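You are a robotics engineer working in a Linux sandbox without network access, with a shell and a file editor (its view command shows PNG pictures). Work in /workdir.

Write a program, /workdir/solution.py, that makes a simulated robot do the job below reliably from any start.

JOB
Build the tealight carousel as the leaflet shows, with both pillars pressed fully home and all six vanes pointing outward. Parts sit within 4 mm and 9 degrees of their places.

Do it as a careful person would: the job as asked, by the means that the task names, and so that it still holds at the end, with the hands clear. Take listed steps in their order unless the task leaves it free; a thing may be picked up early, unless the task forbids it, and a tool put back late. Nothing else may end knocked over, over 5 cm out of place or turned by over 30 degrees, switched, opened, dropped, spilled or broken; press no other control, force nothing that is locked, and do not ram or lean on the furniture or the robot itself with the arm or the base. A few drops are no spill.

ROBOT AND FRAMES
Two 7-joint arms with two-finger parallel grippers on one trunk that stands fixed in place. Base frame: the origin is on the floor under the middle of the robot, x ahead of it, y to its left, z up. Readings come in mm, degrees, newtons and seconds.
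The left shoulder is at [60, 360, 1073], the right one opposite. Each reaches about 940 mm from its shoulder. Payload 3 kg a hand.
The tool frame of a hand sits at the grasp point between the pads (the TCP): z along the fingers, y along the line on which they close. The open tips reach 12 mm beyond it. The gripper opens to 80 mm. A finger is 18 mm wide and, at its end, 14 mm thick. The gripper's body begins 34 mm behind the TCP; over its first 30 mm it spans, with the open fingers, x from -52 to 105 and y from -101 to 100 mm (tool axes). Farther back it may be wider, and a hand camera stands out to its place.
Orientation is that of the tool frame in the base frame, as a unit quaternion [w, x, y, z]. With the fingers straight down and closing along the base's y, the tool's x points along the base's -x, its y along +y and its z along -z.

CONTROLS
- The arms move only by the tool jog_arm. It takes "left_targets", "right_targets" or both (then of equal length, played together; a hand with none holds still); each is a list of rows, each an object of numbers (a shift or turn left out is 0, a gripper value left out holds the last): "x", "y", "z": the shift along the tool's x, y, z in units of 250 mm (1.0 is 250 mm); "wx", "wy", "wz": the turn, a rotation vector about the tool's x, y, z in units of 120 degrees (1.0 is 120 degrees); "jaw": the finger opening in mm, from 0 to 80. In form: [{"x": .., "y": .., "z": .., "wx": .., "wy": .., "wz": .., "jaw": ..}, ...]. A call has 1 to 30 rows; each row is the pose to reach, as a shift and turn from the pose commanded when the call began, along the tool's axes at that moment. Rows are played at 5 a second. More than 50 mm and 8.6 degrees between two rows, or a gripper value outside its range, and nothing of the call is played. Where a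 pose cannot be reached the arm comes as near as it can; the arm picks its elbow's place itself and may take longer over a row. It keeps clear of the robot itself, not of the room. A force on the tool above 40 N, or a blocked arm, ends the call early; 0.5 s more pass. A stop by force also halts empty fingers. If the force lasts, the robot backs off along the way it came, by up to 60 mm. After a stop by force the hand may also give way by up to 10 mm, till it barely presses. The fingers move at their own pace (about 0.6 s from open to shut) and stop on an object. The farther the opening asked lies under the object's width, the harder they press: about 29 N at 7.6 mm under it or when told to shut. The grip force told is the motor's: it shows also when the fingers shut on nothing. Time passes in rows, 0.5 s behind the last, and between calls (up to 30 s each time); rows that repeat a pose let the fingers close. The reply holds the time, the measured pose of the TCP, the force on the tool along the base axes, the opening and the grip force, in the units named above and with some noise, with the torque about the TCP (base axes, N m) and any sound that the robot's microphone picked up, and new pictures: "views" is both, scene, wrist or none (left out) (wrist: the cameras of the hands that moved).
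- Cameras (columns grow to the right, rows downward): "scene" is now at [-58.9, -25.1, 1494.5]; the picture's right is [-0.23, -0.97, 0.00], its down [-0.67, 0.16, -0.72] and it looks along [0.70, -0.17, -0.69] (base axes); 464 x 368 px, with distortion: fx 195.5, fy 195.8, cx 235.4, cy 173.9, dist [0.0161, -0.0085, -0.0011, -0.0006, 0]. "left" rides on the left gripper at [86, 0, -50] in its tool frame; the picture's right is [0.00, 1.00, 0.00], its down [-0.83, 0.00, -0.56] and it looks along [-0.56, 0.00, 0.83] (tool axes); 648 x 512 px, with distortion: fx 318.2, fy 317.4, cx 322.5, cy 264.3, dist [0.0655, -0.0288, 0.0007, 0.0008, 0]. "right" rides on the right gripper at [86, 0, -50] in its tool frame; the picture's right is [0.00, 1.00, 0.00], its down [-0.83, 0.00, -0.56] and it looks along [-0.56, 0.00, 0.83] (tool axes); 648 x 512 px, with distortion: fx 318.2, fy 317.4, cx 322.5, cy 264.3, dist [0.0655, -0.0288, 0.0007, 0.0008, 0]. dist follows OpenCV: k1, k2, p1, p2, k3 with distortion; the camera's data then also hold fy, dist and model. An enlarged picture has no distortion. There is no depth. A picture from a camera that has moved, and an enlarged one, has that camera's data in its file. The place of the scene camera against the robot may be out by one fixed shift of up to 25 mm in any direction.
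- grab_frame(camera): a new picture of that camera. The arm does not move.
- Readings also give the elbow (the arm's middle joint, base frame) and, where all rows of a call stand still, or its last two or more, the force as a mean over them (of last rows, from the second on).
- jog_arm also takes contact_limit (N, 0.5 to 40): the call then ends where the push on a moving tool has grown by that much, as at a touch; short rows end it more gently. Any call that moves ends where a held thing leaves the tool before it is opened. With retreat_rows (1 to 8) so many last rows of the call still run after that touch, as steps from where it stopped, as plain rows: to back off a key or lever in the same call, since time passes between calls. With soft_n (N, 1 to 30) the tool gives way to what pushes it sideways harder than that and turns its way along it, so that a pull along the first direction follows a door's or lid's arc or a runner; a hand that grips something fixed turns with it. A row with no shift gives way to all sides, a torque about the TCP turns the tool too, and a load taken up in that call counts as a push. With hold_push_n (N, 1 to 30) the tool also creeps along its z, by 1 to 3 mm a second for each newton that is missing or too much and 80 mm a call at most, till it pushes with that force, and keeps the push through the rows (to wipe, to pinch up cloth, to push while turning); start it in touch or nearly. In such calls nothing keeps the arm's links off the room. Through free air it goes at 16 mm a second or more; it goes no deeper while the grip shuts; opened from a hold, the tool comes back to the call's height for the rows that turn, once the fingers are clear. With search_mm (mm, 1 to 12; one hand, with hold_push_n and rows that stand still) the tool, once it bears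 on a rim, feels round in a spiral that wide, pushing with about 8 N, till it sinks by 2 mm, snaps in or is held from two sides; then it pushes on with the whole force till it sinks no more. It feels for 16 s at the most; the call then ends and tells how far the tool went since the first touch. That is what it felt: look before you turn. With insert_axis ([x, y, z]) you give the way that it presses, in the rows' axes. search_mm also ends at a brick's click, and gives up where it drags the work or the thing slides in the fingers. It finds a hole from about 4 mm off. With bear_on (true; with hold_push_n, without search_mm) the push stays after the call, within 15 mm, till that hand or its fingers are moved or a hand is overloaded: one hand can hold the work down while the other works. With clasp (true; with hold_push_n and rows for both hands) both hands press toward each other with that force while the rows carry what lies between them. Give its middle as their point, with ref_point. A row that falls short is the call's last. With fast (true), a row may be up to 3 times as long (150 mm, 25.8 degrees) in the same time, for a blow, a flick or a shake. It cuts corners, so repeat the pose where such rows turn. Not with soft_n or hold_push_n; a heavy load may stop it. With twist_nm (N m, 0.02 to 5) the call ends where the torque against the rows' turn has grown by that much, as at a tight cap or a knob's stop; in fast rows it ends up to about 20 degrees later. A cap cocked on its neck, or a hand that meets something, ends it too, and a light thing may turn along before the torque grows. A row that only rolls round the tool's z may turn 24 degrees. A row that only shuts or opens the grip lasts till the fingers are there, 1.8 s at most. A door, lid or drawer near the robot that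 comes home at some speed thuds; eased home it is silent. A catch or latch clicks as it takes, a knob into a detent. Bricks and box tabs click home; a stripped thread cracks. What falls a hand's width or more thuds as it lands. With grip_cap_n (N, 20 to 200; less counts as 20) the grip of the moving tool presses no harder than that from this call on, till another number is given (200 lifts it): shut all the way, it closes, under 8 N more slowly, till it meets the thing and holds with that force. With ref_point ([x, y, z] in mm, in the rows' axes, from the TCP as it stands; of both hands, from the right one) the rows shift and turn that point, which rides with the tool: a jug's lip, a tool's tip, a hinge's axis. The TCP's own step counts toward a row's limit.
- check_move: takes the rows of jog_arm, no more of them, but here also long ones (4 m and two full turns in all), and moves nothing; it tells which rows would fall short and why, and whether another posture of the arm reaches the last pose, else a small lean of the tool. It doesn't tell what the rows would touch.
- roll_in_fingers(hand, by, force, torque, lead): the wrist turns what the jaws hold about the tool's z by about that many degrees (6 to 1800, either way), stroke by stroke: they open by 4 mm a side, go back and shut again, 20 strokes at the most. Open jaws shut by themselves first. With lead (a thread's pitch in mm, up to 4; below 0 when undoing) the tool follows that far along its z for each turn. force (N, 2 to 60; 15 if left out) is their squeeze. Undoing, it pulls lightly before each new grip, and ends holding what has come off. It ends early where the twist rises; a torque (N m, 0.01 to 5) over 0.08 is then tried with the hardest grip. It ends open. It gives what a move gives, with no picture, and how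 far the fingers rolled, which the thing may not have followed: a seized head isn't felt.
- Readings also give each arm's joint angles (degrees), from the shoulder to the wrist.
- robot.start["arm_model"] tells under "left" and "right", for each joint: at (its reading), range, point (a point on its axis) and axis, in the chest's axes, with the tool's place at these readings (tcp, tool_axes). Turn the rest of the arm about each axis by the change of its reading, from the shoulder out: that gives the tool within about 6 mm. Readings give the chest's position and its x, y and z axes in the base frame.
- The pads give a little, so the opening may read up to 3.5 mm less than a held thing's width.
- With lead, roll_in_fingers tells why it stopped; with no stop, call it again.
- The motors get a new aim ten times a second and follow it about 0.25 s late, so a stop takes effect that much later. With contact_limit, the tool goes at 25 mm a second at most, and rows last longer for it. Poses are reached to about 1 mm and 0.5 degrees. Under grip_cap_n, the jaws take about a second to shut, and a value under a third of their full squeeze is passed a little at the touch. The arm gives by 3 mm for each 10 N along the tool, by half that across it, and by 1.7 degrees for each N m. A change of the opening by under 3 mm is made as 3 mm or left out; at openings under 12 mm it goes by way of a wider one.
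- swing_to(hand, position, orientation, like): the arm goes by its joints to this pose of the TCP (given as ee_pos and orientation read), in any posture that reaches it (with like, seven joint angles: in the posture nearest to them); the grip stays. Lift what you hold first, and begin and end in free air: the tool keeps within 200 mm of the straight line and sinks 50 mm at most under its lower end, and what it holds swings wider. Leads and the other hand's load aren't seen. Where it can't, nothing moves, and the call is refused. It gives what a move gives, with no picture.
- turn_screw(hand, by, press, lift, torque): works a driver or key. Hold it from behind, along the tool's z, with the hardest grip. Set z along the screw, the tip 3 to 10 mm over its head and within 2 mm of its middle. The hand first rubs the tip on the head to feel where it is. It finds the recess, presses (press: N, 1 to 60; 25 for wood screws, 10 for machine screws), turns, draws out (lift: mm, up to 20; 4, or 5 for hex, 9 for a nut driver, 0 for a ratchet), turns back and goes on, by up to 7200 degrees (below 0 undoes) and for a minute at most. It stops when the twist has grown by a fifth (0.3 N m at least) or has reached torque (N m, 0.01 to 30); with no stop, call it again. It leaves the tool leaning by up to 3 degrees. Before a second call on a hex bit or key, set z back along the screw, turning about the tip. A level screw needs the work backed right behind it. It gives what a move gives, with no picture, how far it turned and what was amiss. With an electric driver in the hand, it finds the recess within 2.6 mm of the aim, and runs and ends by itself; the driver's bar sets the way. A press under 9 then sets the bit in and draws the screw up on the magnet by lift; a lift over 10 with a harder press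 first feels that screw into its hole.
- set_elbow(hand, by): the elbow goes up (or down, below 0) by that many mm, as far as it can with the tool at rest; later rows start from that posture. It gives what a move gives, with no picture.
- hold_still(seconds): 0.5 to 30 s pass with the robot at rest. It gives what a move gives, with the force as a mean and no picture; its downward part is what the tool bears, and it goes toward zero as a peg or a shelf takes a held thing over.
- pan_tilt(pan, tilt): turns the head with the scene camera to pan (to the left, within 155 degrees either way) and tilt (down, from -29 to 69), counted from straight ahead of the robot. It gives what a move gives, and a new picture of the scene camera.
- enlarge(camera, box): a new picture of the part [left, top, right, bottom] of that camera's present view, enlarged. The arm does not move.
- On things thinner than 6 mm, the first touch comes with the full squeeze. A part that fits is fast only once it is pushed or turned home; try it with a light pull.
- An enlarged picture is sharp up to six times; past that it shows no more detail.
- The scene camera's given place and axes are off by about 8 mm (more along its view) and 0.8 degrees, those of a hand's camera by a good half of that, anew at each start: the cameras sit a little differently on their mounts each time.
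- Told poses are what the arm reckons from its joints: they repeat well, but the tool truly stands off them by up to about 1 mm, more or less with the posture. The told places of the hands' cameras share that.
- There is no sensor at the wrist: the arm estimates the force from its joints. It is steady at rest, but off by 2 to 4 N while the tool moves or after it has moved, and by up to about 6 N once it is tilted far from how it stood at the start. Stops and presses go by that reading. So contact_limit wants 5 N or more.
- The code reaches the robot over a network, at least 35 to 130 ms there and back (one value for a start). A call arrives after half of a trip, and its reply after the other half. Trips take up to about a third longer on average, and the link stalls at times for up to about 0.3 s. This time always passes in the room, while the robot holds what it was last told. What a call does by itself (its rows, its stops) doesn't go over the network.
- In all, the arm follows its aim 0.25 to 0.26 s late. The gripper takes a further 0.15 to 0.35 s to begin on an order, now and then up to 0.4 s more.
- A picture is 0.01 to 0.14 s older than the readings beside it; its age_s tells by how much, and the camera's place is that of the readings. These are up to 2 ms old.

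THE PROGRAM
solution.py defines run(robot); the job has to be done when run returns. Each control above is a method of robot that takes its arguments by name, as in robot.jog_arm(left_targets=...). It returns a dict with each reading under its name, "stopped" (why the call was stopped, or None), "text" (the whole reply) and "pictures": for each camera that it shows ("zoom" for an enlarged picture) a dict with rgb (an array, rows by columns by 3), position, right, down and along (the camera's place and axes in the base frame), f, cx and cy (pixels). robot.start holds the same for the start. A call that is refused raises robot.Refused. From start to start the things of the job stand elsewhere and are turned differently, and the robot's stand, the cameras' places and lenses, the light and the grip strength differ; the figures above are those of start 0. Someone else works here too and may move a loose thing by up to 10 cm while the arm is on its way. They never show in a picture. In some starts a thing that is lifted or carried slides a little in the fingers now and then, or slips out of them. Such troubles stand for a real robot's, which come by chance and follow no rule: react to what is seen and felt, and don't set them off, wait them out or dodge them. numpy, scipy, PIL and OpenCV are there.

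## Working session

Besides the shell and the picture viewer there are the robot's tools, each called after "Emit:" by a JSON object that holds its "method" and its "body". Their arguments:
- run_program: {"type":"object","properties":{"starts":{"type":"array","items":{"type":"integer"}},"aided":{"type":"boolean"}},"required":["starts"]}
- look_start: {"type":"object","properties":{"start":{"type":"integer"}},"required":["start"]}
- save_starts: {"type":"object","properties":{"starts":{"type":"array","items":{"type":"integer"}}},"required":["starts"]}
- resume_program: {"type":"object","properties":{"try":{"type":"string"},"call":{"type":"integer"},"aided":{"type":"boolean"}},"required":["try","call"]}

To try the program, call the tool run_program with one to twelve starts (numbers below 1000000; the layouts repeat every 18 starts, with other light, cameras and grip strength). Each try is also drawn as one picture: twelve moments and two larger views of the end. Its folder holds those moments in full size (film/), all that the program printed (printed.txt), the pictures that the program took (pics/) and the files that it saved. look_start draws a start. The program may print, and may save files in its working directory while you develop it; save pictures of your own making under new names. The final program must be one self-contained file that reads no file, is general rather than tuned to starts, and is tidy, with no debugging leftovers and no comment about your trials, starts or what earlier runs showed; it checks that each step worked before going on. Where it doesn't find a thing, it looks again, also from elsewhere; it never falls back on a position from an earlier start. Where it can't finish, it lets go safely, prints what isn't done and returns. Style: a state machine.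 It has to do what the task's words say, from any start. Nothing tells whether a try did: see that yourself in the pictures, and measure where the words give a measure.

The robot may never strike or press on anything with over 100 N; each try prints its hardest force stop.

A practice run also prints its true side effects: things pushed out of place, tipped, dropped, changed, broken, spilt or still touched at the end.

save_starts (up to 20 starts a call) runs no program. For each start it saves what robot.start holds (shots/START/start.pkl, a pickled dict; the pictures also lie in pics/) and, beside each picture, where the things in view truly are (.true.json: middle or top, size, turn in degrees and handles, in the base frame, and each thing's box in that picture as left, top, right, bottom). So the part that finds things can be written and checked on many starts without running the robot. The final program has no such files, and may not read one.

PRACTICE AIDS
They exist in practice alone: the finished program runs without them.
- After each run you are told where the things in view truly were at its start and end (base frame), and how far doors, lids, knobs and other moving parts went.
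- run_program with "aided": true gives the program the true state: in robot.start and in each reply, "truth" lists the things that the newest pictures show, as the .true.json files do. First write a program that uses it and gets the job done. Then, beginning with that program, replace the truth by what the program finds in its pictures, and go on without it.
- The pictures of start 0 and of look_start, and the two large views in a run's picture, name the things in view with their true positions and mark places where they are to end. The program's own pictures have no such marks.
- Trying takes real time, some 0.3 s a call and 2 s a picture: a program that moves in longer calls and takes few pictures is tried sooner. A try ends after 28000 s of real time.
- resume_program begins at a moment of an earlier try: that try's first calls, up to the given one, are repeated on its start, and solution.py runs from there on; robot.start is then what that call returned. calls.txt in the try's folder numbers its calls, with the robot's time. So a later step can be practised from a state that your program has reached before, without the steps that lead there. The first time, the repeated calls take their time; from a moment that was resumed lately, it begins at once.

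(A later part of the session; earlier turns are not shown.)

```bash
cd /workdir && ls && wc -l src/*.py dev/hook.py build.py && cat build.py && cat dev/hook.py
```

```text
build.py
dev
pics
runs
shots
solution.py
src
start0
surv
tab.py
   212 src/a_geometry.py
   223 src/b_parts.py
   215 src/c_vision.py
   144 src/d_search.py
    99 src/e_arm.py
   252 src/f_cell.py
   338 src/g_planner.py
   235 src/h_stock.py
   319 src/i_machine.py
    85 dev/hook.py
    11 build.py
  2133 total
"""build.py [final] [cp=path] [stop=expr] [extra.py]"""
import glob,sys,base64
t='\n\n'.join(open(f).read() for f in sorted(glob.glob('/workdir/src/*.py')))
if 'final' not in sys.argv:
    t+='\n\n'+open('/workdir/dev/hook.py').read()
    for a in sys.argv[1:]:
        if a.startswith('cp='): t+='\nDEV.resume=%r\n'%base64.b64encode(open(a[3:],'rb').read())
        elif a.startswith('stop='): t+='\nDEV.stop=lambda b: %s\n'%a[5:]
        else: t+='\n'+open(a).read()
open('/workdir/solution.py','w').write(t); compile(t,'solution.py','exec')
print(t.count('\n'),'lines')
# ---- dev hook: log, overlays, checkpoints ----
import pickle, time, os, base64
np.set_printoptions(precision=1, suppress=True, linewidth=220)
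class DEV: calls = 0; n = 0; t = 0; b = None; stop = None; resume = None; pics = True; t0 = time.time(); cpu = 0
def f1(v): return '[' + ' '.join('%.1f' % x for x in np.ravel(v)) + ']'
def log(*a): print('%3d %4.0fs' % (DEV.calls, DEV.t), *a)
class Proxy:
    def __init__(s, r): s._r = r; s.start = r.start; s.Refused = r.Refused
    def __getattr__(s, name):
        def f(**k):
            DEV.calls += 1; rep = getattr(s._r, name)(**k); DEV.t = rep.get('t', DEV.t)
            if rep.get('stopped'): log('   STOP', name, rep['stopped'][:150])
            DEV.last = rep
            return rep
        return f
_fit = fit
def fit(loose, views, scene, reaches=(3.0, 1.2, 0.6), drift=None, mounts=False):
    before = {b: b.pose for b in loose}; piv = {b: b.pivot for b in loose}
    out = _fit(loose, views, scene, reaches, drift, mounts)
    if drift and DEV.b:
        DEV.n += 1; s = DEV.b.seat; txt = []
        for b in loose:
            txt.append('%s %.2f %s' % (b.shape.name[:4], out[0][b], f1(step_between(HERE, inverse(piv[b]) @ b.pose @ inverse(before[b]) @ piv[b]))))
            if s and b.shape is s.shape and length(origin(b.pose) - origin(s.pose())) < 120: txt[-1] += ' misfit ' + f1(s.misfit(b.pose))
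        log('   m%03d' % DEV.n, ' | '.join(txt), 'drift', f1(step_between(views[-1].pose, views[-1].fitted)[:3]) if len(views) > 1 else '')
        ims = []
        for v in views:
            keep, v.pose = v.pose, v.fitted; im = np.clip(v.rgb[..., ::-1] * 1.2, 0, 255).astype('u1').copy()
            for b in loose:
                pts = outline(b, v, scene, 300)[0]
                if len(pts):
                    for x, y in v.project(carry(b.pose, pts))[0]: cv2.circle(im, (int(x * 16), int(y * 16)), 9, (255, 255, 0), -1, cv2.LINE_AA, 4)
            v.pose = keep; im = im[::-1, ::-1].copy(); cv2.putText(im, 'm%d %s' % (DEV.n, v.hand), (4, 18), 0, 0.6, (0, 255, 255), 1); ims.append(cv2.resize(im, (648, 512)))
        cv2.imwrite('m%03d.jpg' % DEV.n, np.hstack(ims), [1, 88])
        if DEV.pics:
            pickle.dump(dict(loose=[(b.shape.name, before[b], b.grip, loose[b], b.pose) for b in loose], scene=[(b.shape.name, b.pose) for b in scene if b not in loose], reaches=reaches, drift=drift,
                views=[dict(jpg=cv2.imencode('.webp', v.rgb.astype('u1'), [cv2.IMWRITE_WEBP_QUALITY, 97])[1], f=v.focal, cx=v.middle[0], cy=v.middle[1], pose=v.pose, hand=v.hand, cast=v.cast) for v in views],
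                hands=[(h.name, h.tool, h.opening) for h in DEV.b.cell.hands]), open('m%03d.pkl' % DEV.n, 'wb'))
    return out
_slide = Cell.slide
def slide(self, hand, goal, stride=20.0, **g):
    f0 = hand.force; r = _slide(self, hand, goal, stride, **g); e = step_between(goal, hand.tool)
    if r or length(e) > 1.0 or length(hand.force - f0) > 5 or stride <= 2: log('   slide', hand.name, 'off', f1(e), 'F', f1(f0), f1(hand.force))
    return r
Cell.slide = slide
def snapshot(b):
    c = b.cell
    return dict(start=DEV.start, hands=[(h.mount_error, h.cast) for h in c.hands], anchor=c.fixtures[0].pose, parts=[(p.shape.name, p.pose) for p in c.parts],
                seats=[(c.parts.index(s.part) if s.part else None, s.pressed) for s in b.seats], calls=DEV.calls, n=DEV.n)
def wrap(name):
    f = getattr(Builder, name)
    def g(self):
        c = self.cell; DEV.b = self; extra = ''
        if name == 'choose' and not any(h.load for h in c.hands):
            pickle.dump(snapshot(self), open('cp%03d.pkl' % DEV.calls, 'wb'))
            if DEV.stop and DEV.stop(self): log('dev stop'); return None
        p = self.plan
        if name == 'approach':
            tool = p.part.pose @ p.approach
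            extra = '%s %s cost %.1f at %s tilt %.0f w %.1f skew %s part tilt %.0f' % (p.hand.name, p.part.shape.name, p.cost, f1(origin(tool)), angle(tool[:3, 2], -Z), p.width, f1(rotvec(inverse(p.grip) @ p.approach)), angle(p.part.pose[:3, 2], Z))
        if name in ('insert', 'put_down', 'hand_over'): extra = '%s cost %.1f opening %.1f' % (self.hand.name, p.cost, self.hand.opening)
        if name not in ('choose', 'route', 'grasp', 'release'): log(name.upper(), extra)
        r = f(self)
        if name == 'survey': log('   parts', len(c.parts), 'seated', sum(s.part is not None for s in self.seats), 'top %.1f' % c.top, f1(origin(c.fixtures[0].pose)))
        if name == 'finish':
            for q in c.parts: log('  ', q.shape.name, f1(q.centre), 'tilt %.1f yaw %.1f' % (angle(q.pose[:3, 2], Z), heading(q.pose))) if not q.seat or q.shape in (BASE, TURNTABLE, HUB) else 0
        return r
    g.__name__ = name; setattr(Builder, name, g)
for _n in 'survey choose approach grasp route put_down hand_over insert release press spin recover finish'.split(): wrap(_n)
def run(robot):
    robot = Proxy(robot); cp = DEV.resume and pickle.loads(base64.b64decode(DEV.resume))
    if cp: robot.start = cp['start']
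    DEV.start = {k: v for k, v in robot.start.items() if k not in ('pictures', 'text')}
    DEV.start['pictures'] = {k: dict(p, rgb=np.zeros(p['rgb'].shape[:2] + (0,), 'u1')) for k, p in robot.start['pictures'].items()}
    b = Builder(robot)
    if cp:
        c = b.cell; DEV.calls, DEV.n = cp['calls'], cp['n']; SH = {S.name: S for S in KIT}
        for h, (m, k) in zip(c.hands, cp['hands']): h.mount_error, h.cast = m, k
        c.fixtures = [Body(S, cp['anchor']) for S in (RACKS, BENCH, SURROUNDINGS)]; c.top = cp['anchor'][2, 3]; c.parts = [Body(SH[n], p) for n, p in cp['parts']]
        for s, (i, pr) in zip(b.seats, cp['seats']): s.fill(None if i is None else c.parts[i]); s.pressed = pr
        c.settle(); b.stock.surveys = 1; real = b.survey
        def first(): b.survey = real; return b.choose
        b.survey = first
    if 'prepare' in globals(): prepare(b)
    b.run(); log('end; real %.0f s, cpu %.0f s, mishaps %d' % (time.time() - DEV.t0, time.process_time(), b.mishaps))
```

```bash
cd /workdir && cat src/a_geometry.py src/b_parts.py
```

```text
"""Builds the tealight carousel of the leaflet with a two-armed robot.

Every part has a model made of convex lumps. The models are found in the pictures of the hand cameras by their
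colour and then fitted to their edges. A planner picks, for the part as it lies, a grasp that also serves at its
place, with a hand-over or a stop on the table where no single grasp does. Before each insertion both cameras
measure the held part against its seat; the insertion itself is guarded by force, and its result is looked at.

Lengths are in mm, angles in degrees, forces in newtons. Poses are 4 x 4 matrices in the robot's base frame, and most
functions also take stacks of them.
"""
import functools
import itertools
from collections import namedtuple

import cv2
import numpy as np
from scipy import ndimage
from scipy.sparse import csgraph
from scipy.spatial import ConvexHull, cKDTree
from scipy.spatial.transform import Rotation

# ---------------------------------------------------------------------------------------------------------------------
# Geometry
# ---------------------------------------------------------------------------------------------------------------------

X, Y, Z = np.eye(3)
HERE = np.eye(4)
RANDOM = np.random.default_rng(0)
inverse = np.linalg.inv


def length(vectors):
    return np.linalg.norm(vectors, axis=-1)


def unit(vectors):
    return vectors / np.maximum(length(vectors), 1e-9)[..., None]


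def shift(offsets):
    offsets = np.asarray(offsets, float)
    poses = np.tile(HERE, offsets.shape[:-1] + (1, 1))
    poses[..., :3, 3] = offsets
    return poses


def turn(rotvecs):
    rotvecs = np.asarray(rotvecs, float)
    poses = np.tile(HERE, rotvecs.shape[:-1] + (1, 1))
    matrices = Rotation.from_rotvec(rotvecs.reshape(-1, 3), degrees=True).as_matrix()
    poses[..., :3, :3] = matrices.reshape(rotvecs.shape[:-1] + (3, 3))
    return poses


def about(axis, degrees):
    return turn(np.multiply.outer(degrees, axis))


def frame(x, y, z, origin=(0, 0, 0)):
    pose = shift(origin)
    pose[:3, :3] = Rotation.from_matrix(np.column_stack([x, y, z])).as_matrix()
    return pose


def levelled(up):
    """The shortest turn that brings this direction to the vertical."""
    return turn(unit(np.cross(up, Z) + 1e-6 * X) * angle(np.asarray(up, float), Z)[..., None])


def rotvec(poses):
    matrices = poses[..., :3, :3]
    return Rotation.from_matrix(matrices.reshape(-1, 3, 3)).as_rotvec(degrees=True).reshape(matrices.shape[:-1])


def origin(poses):
    return poses[..., :3, 3]


def heading(poses):
    return np.degrees(np.arctan2(poses[..., 1, 0], poses[..., 0, 0]))


def angle(a, b):
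    return np.degrees(np.arccos(np.clip((unit(a) * unit(b)).sum(-1), -1, 1)))


def carry(poses, points):
    """The points, given in the frame of each pose, in the frame that the poses are given in."""
    return np.atleast_2d(points) @ poses[..., :3, :3].swapaxes(-1, -2) + poses[..., None, :3, 3]


def nudged(poses, steps):
    """The poses shifted by steps[:3] and turned by steps[3:] about their own origins, along the outer axes."""
    moved = turn(steps[..., 3:]) @ poses
    moved[..., :3, 3] = origin(poses) + steps[..., :3]
    return moved


def step_between(start, goal):
    """The step that nudges the start onto the goal."""
    return np.concatenate([origin(goal) - origin(start), rotvec(goal @ inverse(start))], axis=-1)


def circle(radius, z, centre=(0, 0), corners=32):
    a = np.linspace(0, 2 * np.pi, corners, endpoint=False)
    return np.column_stack([centre[0] + radius * np.cos(a), centre[1] + radius * np.sin(a), np.full(corners, z)])


class Solids(namedtuple("Solids", "poses halves roundings")):
    """Boxes whose edges along z may be rounded, up to a cylinder. The poses may stand for many placings of them."""

    def at(self, poses):
        return self._replace(poses=poses[..., None, :, :] @ self.poses)


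def joined(groups):
    placings = np.broadcast_shapes(*(group.poses.shape[:-3] for group in groups))
    poses = [np.broadcast_to(group.poses, placings + group.poses.shape[-3:]) for group in groups]
    return Solids(np.concatenate(poses, -3), *(np.concatenate([group[k] for group in groups]) for k in (1, 2)))


def nearest_inside(points, halves, roundings):
    """The point of a solid that is nearest to each point, in the solid's own frame."""
    core = halves - roundings[..., None] * (1, 1, 0)
    clipped = np.clip(points, -core, core)
    rest = (points - clipped) * (1, 1, 0)
    return clipped + rest * np.minimum(1, roundings / (length(rest) + 1e-9))[..., None]


def separation(a, b):
    """The gap between each solid of a and its partner in b, or a little less; below 0 where they overlap."""
    axes = a.poses[:, :3, :3].swapaxes(1, 2) @ b.poses[:, :3, :3]
    far = centre = np.einsum("ki,kij->kj", origin(b.poses) - origin(a.poses), a.poses[:, :3, :3])
    for _ in range(3):
        near = nearest_inside(far, a.halves, a.roundings)
        far = nearest_inside(np.einsum("ki,kij->kj", near - centre, axes), b.halves, b.roundings)
        far = centre + np.einsum("kij,kj->ki", axes, far)
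    faces = np.concatenate([np.broadcast_to(np.eye(3), axes.shape), axes.swapaxes(1, 2)], 1)
    edges = np.cross(faces[:, :3, None], faces[:, None, 3:]).reshape(-1, 9, 3)
    ways = unit(np.concatenate([faces, edges, (far - near)[:, None]], 1) + 1e-6)
    gaps = np.abs(ways @ centre[..., None])[..., 0]
    for solids, own in ((a, np.abs(ways)), (b, np.abs(ways @ axes))):
        rounded_off = own[..., 0] + own[..., 1] - np.hypot(own[..., 0], own[..., 1])
        gaps -= (own @ solids.halves[..., None])[..., 0] - solids.roundings[:, None] * rounded_off
    return gaps.max(1)


def clearances(movers, others, cap=15.0):
    """For each placing of the movers, their gap to each of the other solids, up to the cap."""
    count = len(movers.poses)
    gaps = np.full((count, len(others.halves)), cap)
    poses = np.broadcast_to(others.poses, (count,) + others.poses.shape[-3:])
    pairs = [np.zeros((3, 0), int)]
    centres, reaches = np.ascontiguousarray(origin(movers.poses)), np.square(length(movers.halves) + cap)
    for k, half in enumerate(others.halves):
        outside = np.maximum(np.abs((centres - origin(poses[:, k, None])) @ poses[:, k, :3, :3]) - half, 0)
        placing, mover = np.nonzero(np.einsum("pmi,pmi->pm", outside, outside) < reaches)
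        pairs.append([placing, mover, np.full(len(mover), k)])
    pairs = np.hstack(pairs)
    for start in range(0, pairs.shape[1], 4000):
        placing, mover, k = pairs[:, start:start + 4000]
        a = Solids(movers.poses[placing, mover], movers.halves[mover], movers.roundings[mover])
        np.minimum.at(gaps, (placing, k), separation(a, Solids(poses[placing, k], others.halves[k], others.roundings[k])))
    return gaps


class Lump:
    """A convex piece of one colour: the hull of some points, which are given in the frame of the pose."""

    def __init__(self, points, colour=None, pose=HERE, rounding=0.0):
        low, high = points.min(0), points.max(0)
        half = (high - low) / 2
        self.solids = Solids(pose @ shift([low + half]), half[None], np.array([min(rounding, *half[:2])]))
        self.colour = colour
        hull = ConvexHull(carry(pose, points))
        self.corners = hull.points[hull.vertices]
        self.triangles = hull.points[hull.simplices]
        self.planes = np.unique(hull.equations.round(5), axis=0)
        self.centre, self.radius = origin(self.solids.poses[0]), length(half)
        normals = hull.equations[:, :3]
        face, k = np.nonzero(hull.neighbors > np.arange(len(normals))[:, None])
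        other = hull.neighbors[face, k]
        bent = (normals[face] * normals[other]).sum(1) < 0.99999
        face, k, other = face[bent], k[bent], other[bent]
        self.edges = np.stack([self.triangles[face, (k + 1) % 3], self.triangles[face, (k + 2) % 3]], axis=1)
        self.edge_normals = np.stack([normals[face], normals[other]], axis=1)

    def skin(self, spacing):
        """Points on the surface, about that far apart."""
        points = [self.corners]
        for triangle in self.triangles:
            n = int(length(triangle - np.roll(triangle, 1, 0)).max() / spacing) + 1
            i, j = np.triu_indices(n + 1)
            points.append(np.column_stack([i, j - i, n - j]) @ triangle / n)
        points = np.concatenate(points)
        return points[np.unique(np.floor(points / spacing), axis=0, return_index=True)[1]]

    def crossing(self, eye, points):
        """Where the rays from the eye through the points enter and leave the lump: 0 at the eye, 1 at the point."""
        slope = (points - eye) @ self.planes[:, :3].T
        slope[np.abs(slope) < 1e-9] = 1e-9
        t = -(self.planes[:, :3] @ eye + self.planes[:, 3]) / slope
        return np.where(slope < 0, t, 0).max(1), np.where(slope > 0, t, np.inf).min(1)


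def box(xs, ys, zs, colour=None, pose=HERE, rounding=0.0):
    return Lump(np.array(list(itertools.product(xs, ys, zs)), float), colour, pose, rounding)


def lathe(profile, colour=None, centre=(0, 0), corners=32, pose=HERE):
    """A turned piece; the profile lists (radius, height)."""
    return Lump(np.concatenate([circle(r, z, centre, corners) for r, z in profile]), colour, pose, np.inf)
# ---------------------------------------------------------------------------------------------------------------------
# Models of the parts, of the bench and of the hands
# ---------------------------------------------------------------------------------------------------------------------


class Mark:
    """A closed outline on a face of a lump: the mouth of a chamfered hole, or a patch of colour."""

    def __init__(self, loop, colour, chamfer=0.0, up=1):
        self.colour, self.corners, self.centre = colour, loop, loop.mean(0)
        edges = np.stack([loop, np.roll(loop, -1, 0)], axis=1)
        normal = np.tile(up * Z, (len(loop), 1))
        self.edges, self.must_face, self.must_not_face = edges, normal, -normal
        if chamfer:
            inward = unit(self.centre - edges.mean(1))
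            width = length(self.centre - edges.mean(1)).mean()
            mouth = self.centre + (edges - self.centre) * (1 + chamfer / width)
            self.edges = np.concatenate([edges - chamfer * up * Z, mouth])
            self.must_face = np.concatenate([inward + normal, normal])
            self.must_not_face = np.concatenate([-normal, inward + normal])


def hole(radius, z, centre=(0, 0), chamfer=1.0, up=1):
    return Mark(circle(radius, z, centre, 24), "shade", chamfer, up)


def square_hole(side, pose, chamfer=1.0):
    corners = np.array([(1, 1, 0), (-1, 1, 0), (-1, -1, 0), (1, -1, 0)]) * side / 2
    return Mark(carry(pose, corners), "shade", chamfer)


class Shape:
    """A kind of thing. It is the same after a turn about its z by 360 / symmetry degrees; 0 stands for round.

    usual and fallen list which of its directions may point up while it lies on a level top; racked is its pose over
    the top while it stands in its rack.
    """

    def __init__(self, name, lumps, marks=(), symmetry=1, usual=(Z,), fallen=(), racked=None):
        self.name, self.lumps, self.marks, self.symmetry = name, lumps, marks, symmetry
        self.pieces = [lump for lump in lumps if lump.colour] + list(marks)
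        self.colours = np.array([piece.colour for piece in self.pieces])
        self.corners = np.concatenate([lump.corners for lump in lumps])
        self.centre = (self.corners.min(0) + self.corners.max(0)) / 2
        self.radius = length(self.corners - self.centre).max()
        self.solids = joined([lump.solids for lump in lumps])
        self.usual = [self.grounded(levelled(up)) for up in usual]
        self.fallen = [self.grounded(levelled(up)) for up in fallen]
        self.racked = [] if racked is None else [racked]

    def grounded(self, poses):
        return shift(np.multiply.outer(-carry(poses, self.corners)[..., 2].min(-1), Z)) @ poses

    def dots(self):
        """Points spread over the coloured surfaces, by colour."""
        found = {}
        for piece in self.pieces:
            if isinstance(piece, Lump):
                points = piece.skin(self.radius / 14)
                points = points - 0.5 * unit(points - piece.centre)
            else:
                points = piece.centre + np.concatenate([(piece.corners - piece.centre) * k for k in (0.95, 0.5)])
            if piece.colour not in ("shade", "metal"):
                found.setdefault(piece.colour, []).append(points)
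        found = {colour: RANDOM.permutation(np.concatenate(points)) for colour, points in found.items()}
        weights = {colour: len(points) ** 0.5 for colour, points in found.items()}
        return {colour: found[colour][:int(64 * w / sum(weights.values()))] for colour, w in weights.items()}


class Body:
    """A thing at a pose. Once built in it knows its seat; while it is held, grip is the tool's pose in its frame."""

    def __init__(self, shape, pose):
        self.shape, self.pose, self.seat, self.grip = shape, pose, None, None

    @property
    def pivot(self):
        """The frame in which it is apt to shift and turn."""
        return shift(origin(self.pose)) if self.grip is None else self.pose @ self.grip

    @property
    def may_be_brushed(self):
        return self.seat is None and self.shape in (TEALIGHT, BEAM, HUB, VANE)

    @property
    def centre(self):
        return carry(self.pose, self.shape.centre)[0]

    @property
    def solids(self):
        return self.shape.solids.at(self.pose)


def tipped(*degrees):
    return [about(Y, a)[:3, 2] for a in degrees]


RACK_TOP = 23.8
BASE_TOP, RING_HEIGHT = 24.3, 5.5
RINGS = [(x, y) for x in (-40.0, 40.0) for y in (-61.0, 61.0)]
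PILLAR_X = 72.0
BASE = Shape(
    "base",
    [lathe([(98, 1), (99.7, 3.8), (99.7, BASE_TOP - 2), (97.4, BASE_TOP)], "walnut", corners=48)]
    + [lathe([(21.7, BASE_TOP), (21.7, BASE_TOP + RING_HEIGHT)], "brass", ring) for ring in RINGS],
    [hole(3, BASE_TOP, (0, 0), 1.5)] + [hole(4.05, BASE_TOP, (x, 0), 1.5) for x in (-PILLAR_X, PILLAR_X)],
    symmetry=2)

CUP_TOP = 14.5
TEALIGHT = Shape(
    "tealight",
    [lathe([(19, 0), (19, CUP_TOP)], "metal"), lathe([(0.7, CUP_TOP), (0.7, 16)], corners=8)],
    [Mark(circle(18.6, CUP_TOP), "red")],
    symmetry=0, fallen=tipped(180, 90))

DISC_TOP, TREE_X, SPINDLE_TOP = 32.5, 30.0, 210.0
TURNTABLE = Shape(
    "turntable",
    [lathe([(43, DISC_TOP - 9), (44, DISC_TOP - 8), (44, DISC_TOP - 1), (43, DISC_TOP)], "white", corners=48),
     lathe([(7, DISC_TOP), (7, 117.7), (3.6, 127)], "wood"),
     lathe([(2.8, 127), (2.8, SPINDLE_TOP - 2.3), (1.5, SPINDLE_TOP)], "brass", corners=16),
     lathe([(1.5, 0), (2.8, 2), (2.8, DISC_TOP - 9)], "brass", corners=16)],
    [hole(9, DISC_TOP, (x, 0), 0.8) for x in (-TREE_X, TREE_X)],
    symmetry=2, usual=tipped(0, 29.3), fallen=tipped(103))

TREE = Shape(
    "tree",
    [lathe([(13.4, 13.3), (13.4, 23), (8.4, 31)], "green"),
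     lathe([(10.5, 31), (10.5, 37.3), (5.6, 46)], "green"),
     lathe([(7.4, 46), (0.3, 63.3)], "green"),
     lathe([(7.8, 0), (8.6, 0.8), (8.6, 13.3)], "walnut")],
    symmetry=0, fallen=tipped(101, 68))

PILLAR_HEIGHT = 128.0
PILLAR = Shape(
    "pillar",
    [lathe([(6.9, 11), (8, 18), (8, 110), (7, 117)], "wood"),
     lathe([(9.5, 0), (9.5, 7.8), (7.7, 11)], "wood"),
     lathe([(7.4, 117), (9.5, 120.3), (9.5, PILLAR_HEIGHT)], "wood"),
     lathe([(3, PILLAR_HEIGHT), (3, 149), (1.7, 150.3)], "wood", corners=16),
     lathe([(2.6, -17.8), (4, -16.4), (4, 0)], "wood", corners=16)],
    symmetry=0, usual=(), fallen=tipped(90), racked=shift(RACK_TOP * Z))

BEAM_TOP = 10.0
BEAM = Shape(
    "beam",
    [box((-86, 86), (-10.8, 10.8), (0, BEAM_TOP), "walnut")],
    [hole(3.3, z, (x, 0), 1.8, up) for x in (-PILLAR_X, 0, PILLAR_X) for z, up in ((BEAM_TOP, 1), (0, -1))],
    symmetry=2, fallen=[Y])

FINIAL = Shape("finial", [lathe([(9, 0), (9, 12.9), (8, 18), (3, 26)], "red")], symmetry=0, fallen=tipped(95))

HUB_TOP = 16.0
VANE_SEATS = about(Z, np.arange(0, 360, 60.0)) @ shift((22, 0, HUB_TOP))
HUB = Shape(
    "hub",
    [lathe([(28, 0), (29, 1), (29, HUB_TOP - 1), (28, HUB_TOP)], "red", corners=48),
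     lathe([(8, HUB_TOP), (8, 34), (4, 40)], "red")],
    [square_hole(5.2, seat) for seat in VANE_SEATS],
    symmetry=6, fallen=tipped(135))

BLADE = shift((0, 0, 6.3)) @ about(X, 28.0)
BLADE_EDGE = [(32, 10.3), (83, 18.8), (87.3, 16.7), (89.8, 12.4)]
VANE = Shape(
    "vane",
    [Lump(np.array([(x, s * y, z) for x, y in BLADE_EDGE for s in (-1, 1) for z in (-0.9, 0.9)]), "wood", BLADE),
     box((-3.8, 35), (-3.25, 3.25), (0, 12.8), "wood"),
     box((-2.35, 2.35), (-2.35, 2.35), (-13, 0), "wood")],
    usual=[(0.14, -0.99, 0.1), (-0.19, -0.46, 0.87), (-0.12, 0.47, -0.88)],
    fallen=[(0, 0.73, -0.69), (0, -0.88, 0.47)], racked=shift(RACK_TOP * Z) @ about(Y, 3.5))

# What stands fixed on the bench and around it, counted from the middle of the pillar rack's underside.
RACKS = Shape("racks", [
    box((-124.6, 124.6), (-17.6, 17.6), (0, RACK_TOP), "wood"),
    box((-194, 104), (-396.3, -373.7), (0, RACK_TOP), "wood"),
    box((-120.2, 105.2), (163.1, 206.9), (0, 33), "wood")])
BENCH = Shape("bench", [box((-250, 500), (-622, 1200), (-40, 0))])
LEAFLET = shift((143, 0, 0)) @ about(Y, 30.0)
SURROUNDINGS = Shape("surroundings", [
    box((-900, 500), (-700, -622), (-700, 900)),
    box((-1200, -405), (-700, -562), (335, 420)),
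    box((330, 500), (-700, 1200), (0, 900)),
    box((0, 40), (-432, -10), (0, 330), pose=LEAFLET),
    box((0, 40), (189, 620), (0, 400), pose=LEAFLET),
    *(lathe([(radius, 33), (radius, top)], centre=(x, 185), corners=12)
      for x, radius, top in ((-100, 8, 58), (-42, 14, 82), (16, 13, 90), (77, 18, 128))),
    box((-85, 125), (255, 1200), (0, 110)),
    box((-205, -115), (250, 1200), (0, 35))])

PAD_TIP = 12.0
PALM = [box((-20, 20), (-101, 101), (-105, -34)),
        box((-53, -20), (-16, 16), (-78, -44)),
        lathe([(44, -270), (44, -105)], corners=16),
        box((-25, 25), (-92, 60), (-150, -105))]
CAMERA_MOUNT = [box((73, 107), (-14, 14), (-78, -45)),
                box((-35, 35), (-8, 8), (-7, 7), pose=shift((50, 0, -82)) @ about(Y, -24.0))]


def finger(side, opening):
    pose = about(Z, 90.0 - 90 * side) @ shift((0, opening / 2, 0))
    return [box((-9.2, 9.2), (-PAD_TIP, 5.5), (0, 14), pose=pose @ about(X, -90.0), rounding=4.5),
            box((-10, 10), (-4, 4), (-11, 11), pose=pose @ shift((0, 16, -14)) @ about(X, 30.0)),
            box((-10.5, 10.5), (9, 26), (-34, -22), pose=pose)]


@functools.cache
def hand_shape(opening, camera=True):
    return Shape("hand", finger(1, opening) + finger(-1, opening) + PALM + CAMERA_MOUNT * camera)


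def hand_solids(tools, openings):
    """The solids of a hand at each tool pose. The first is one pad, the fourth the other."""
    shut = hand_shape(0).solids
    sides = np.array([1, 1, 1, -1, -1, -1] + [0] * len(PALM + CAMERA_MOUNT))
    spread = shift(np.multiply.outer(openings, sides)[..., None] * Y / 2)
    return shut._replace(poses=tools[..., None, :, :] @ spread @ shut.poses)


PAD_EDGE = [(9.2, -5), (9.2, 5.6), (8.1, 10.1), (5.6, PAD_TIP)]
OPEN_PADS = Shape("pads", [
    Lump(np.array([(s * x, y, z) for x, z in PAD_EDGE for s in (-1, 1) for y in (40, 48.9)]), "black", about(Z, side))
    for side in (0.0, 180.0)])
```

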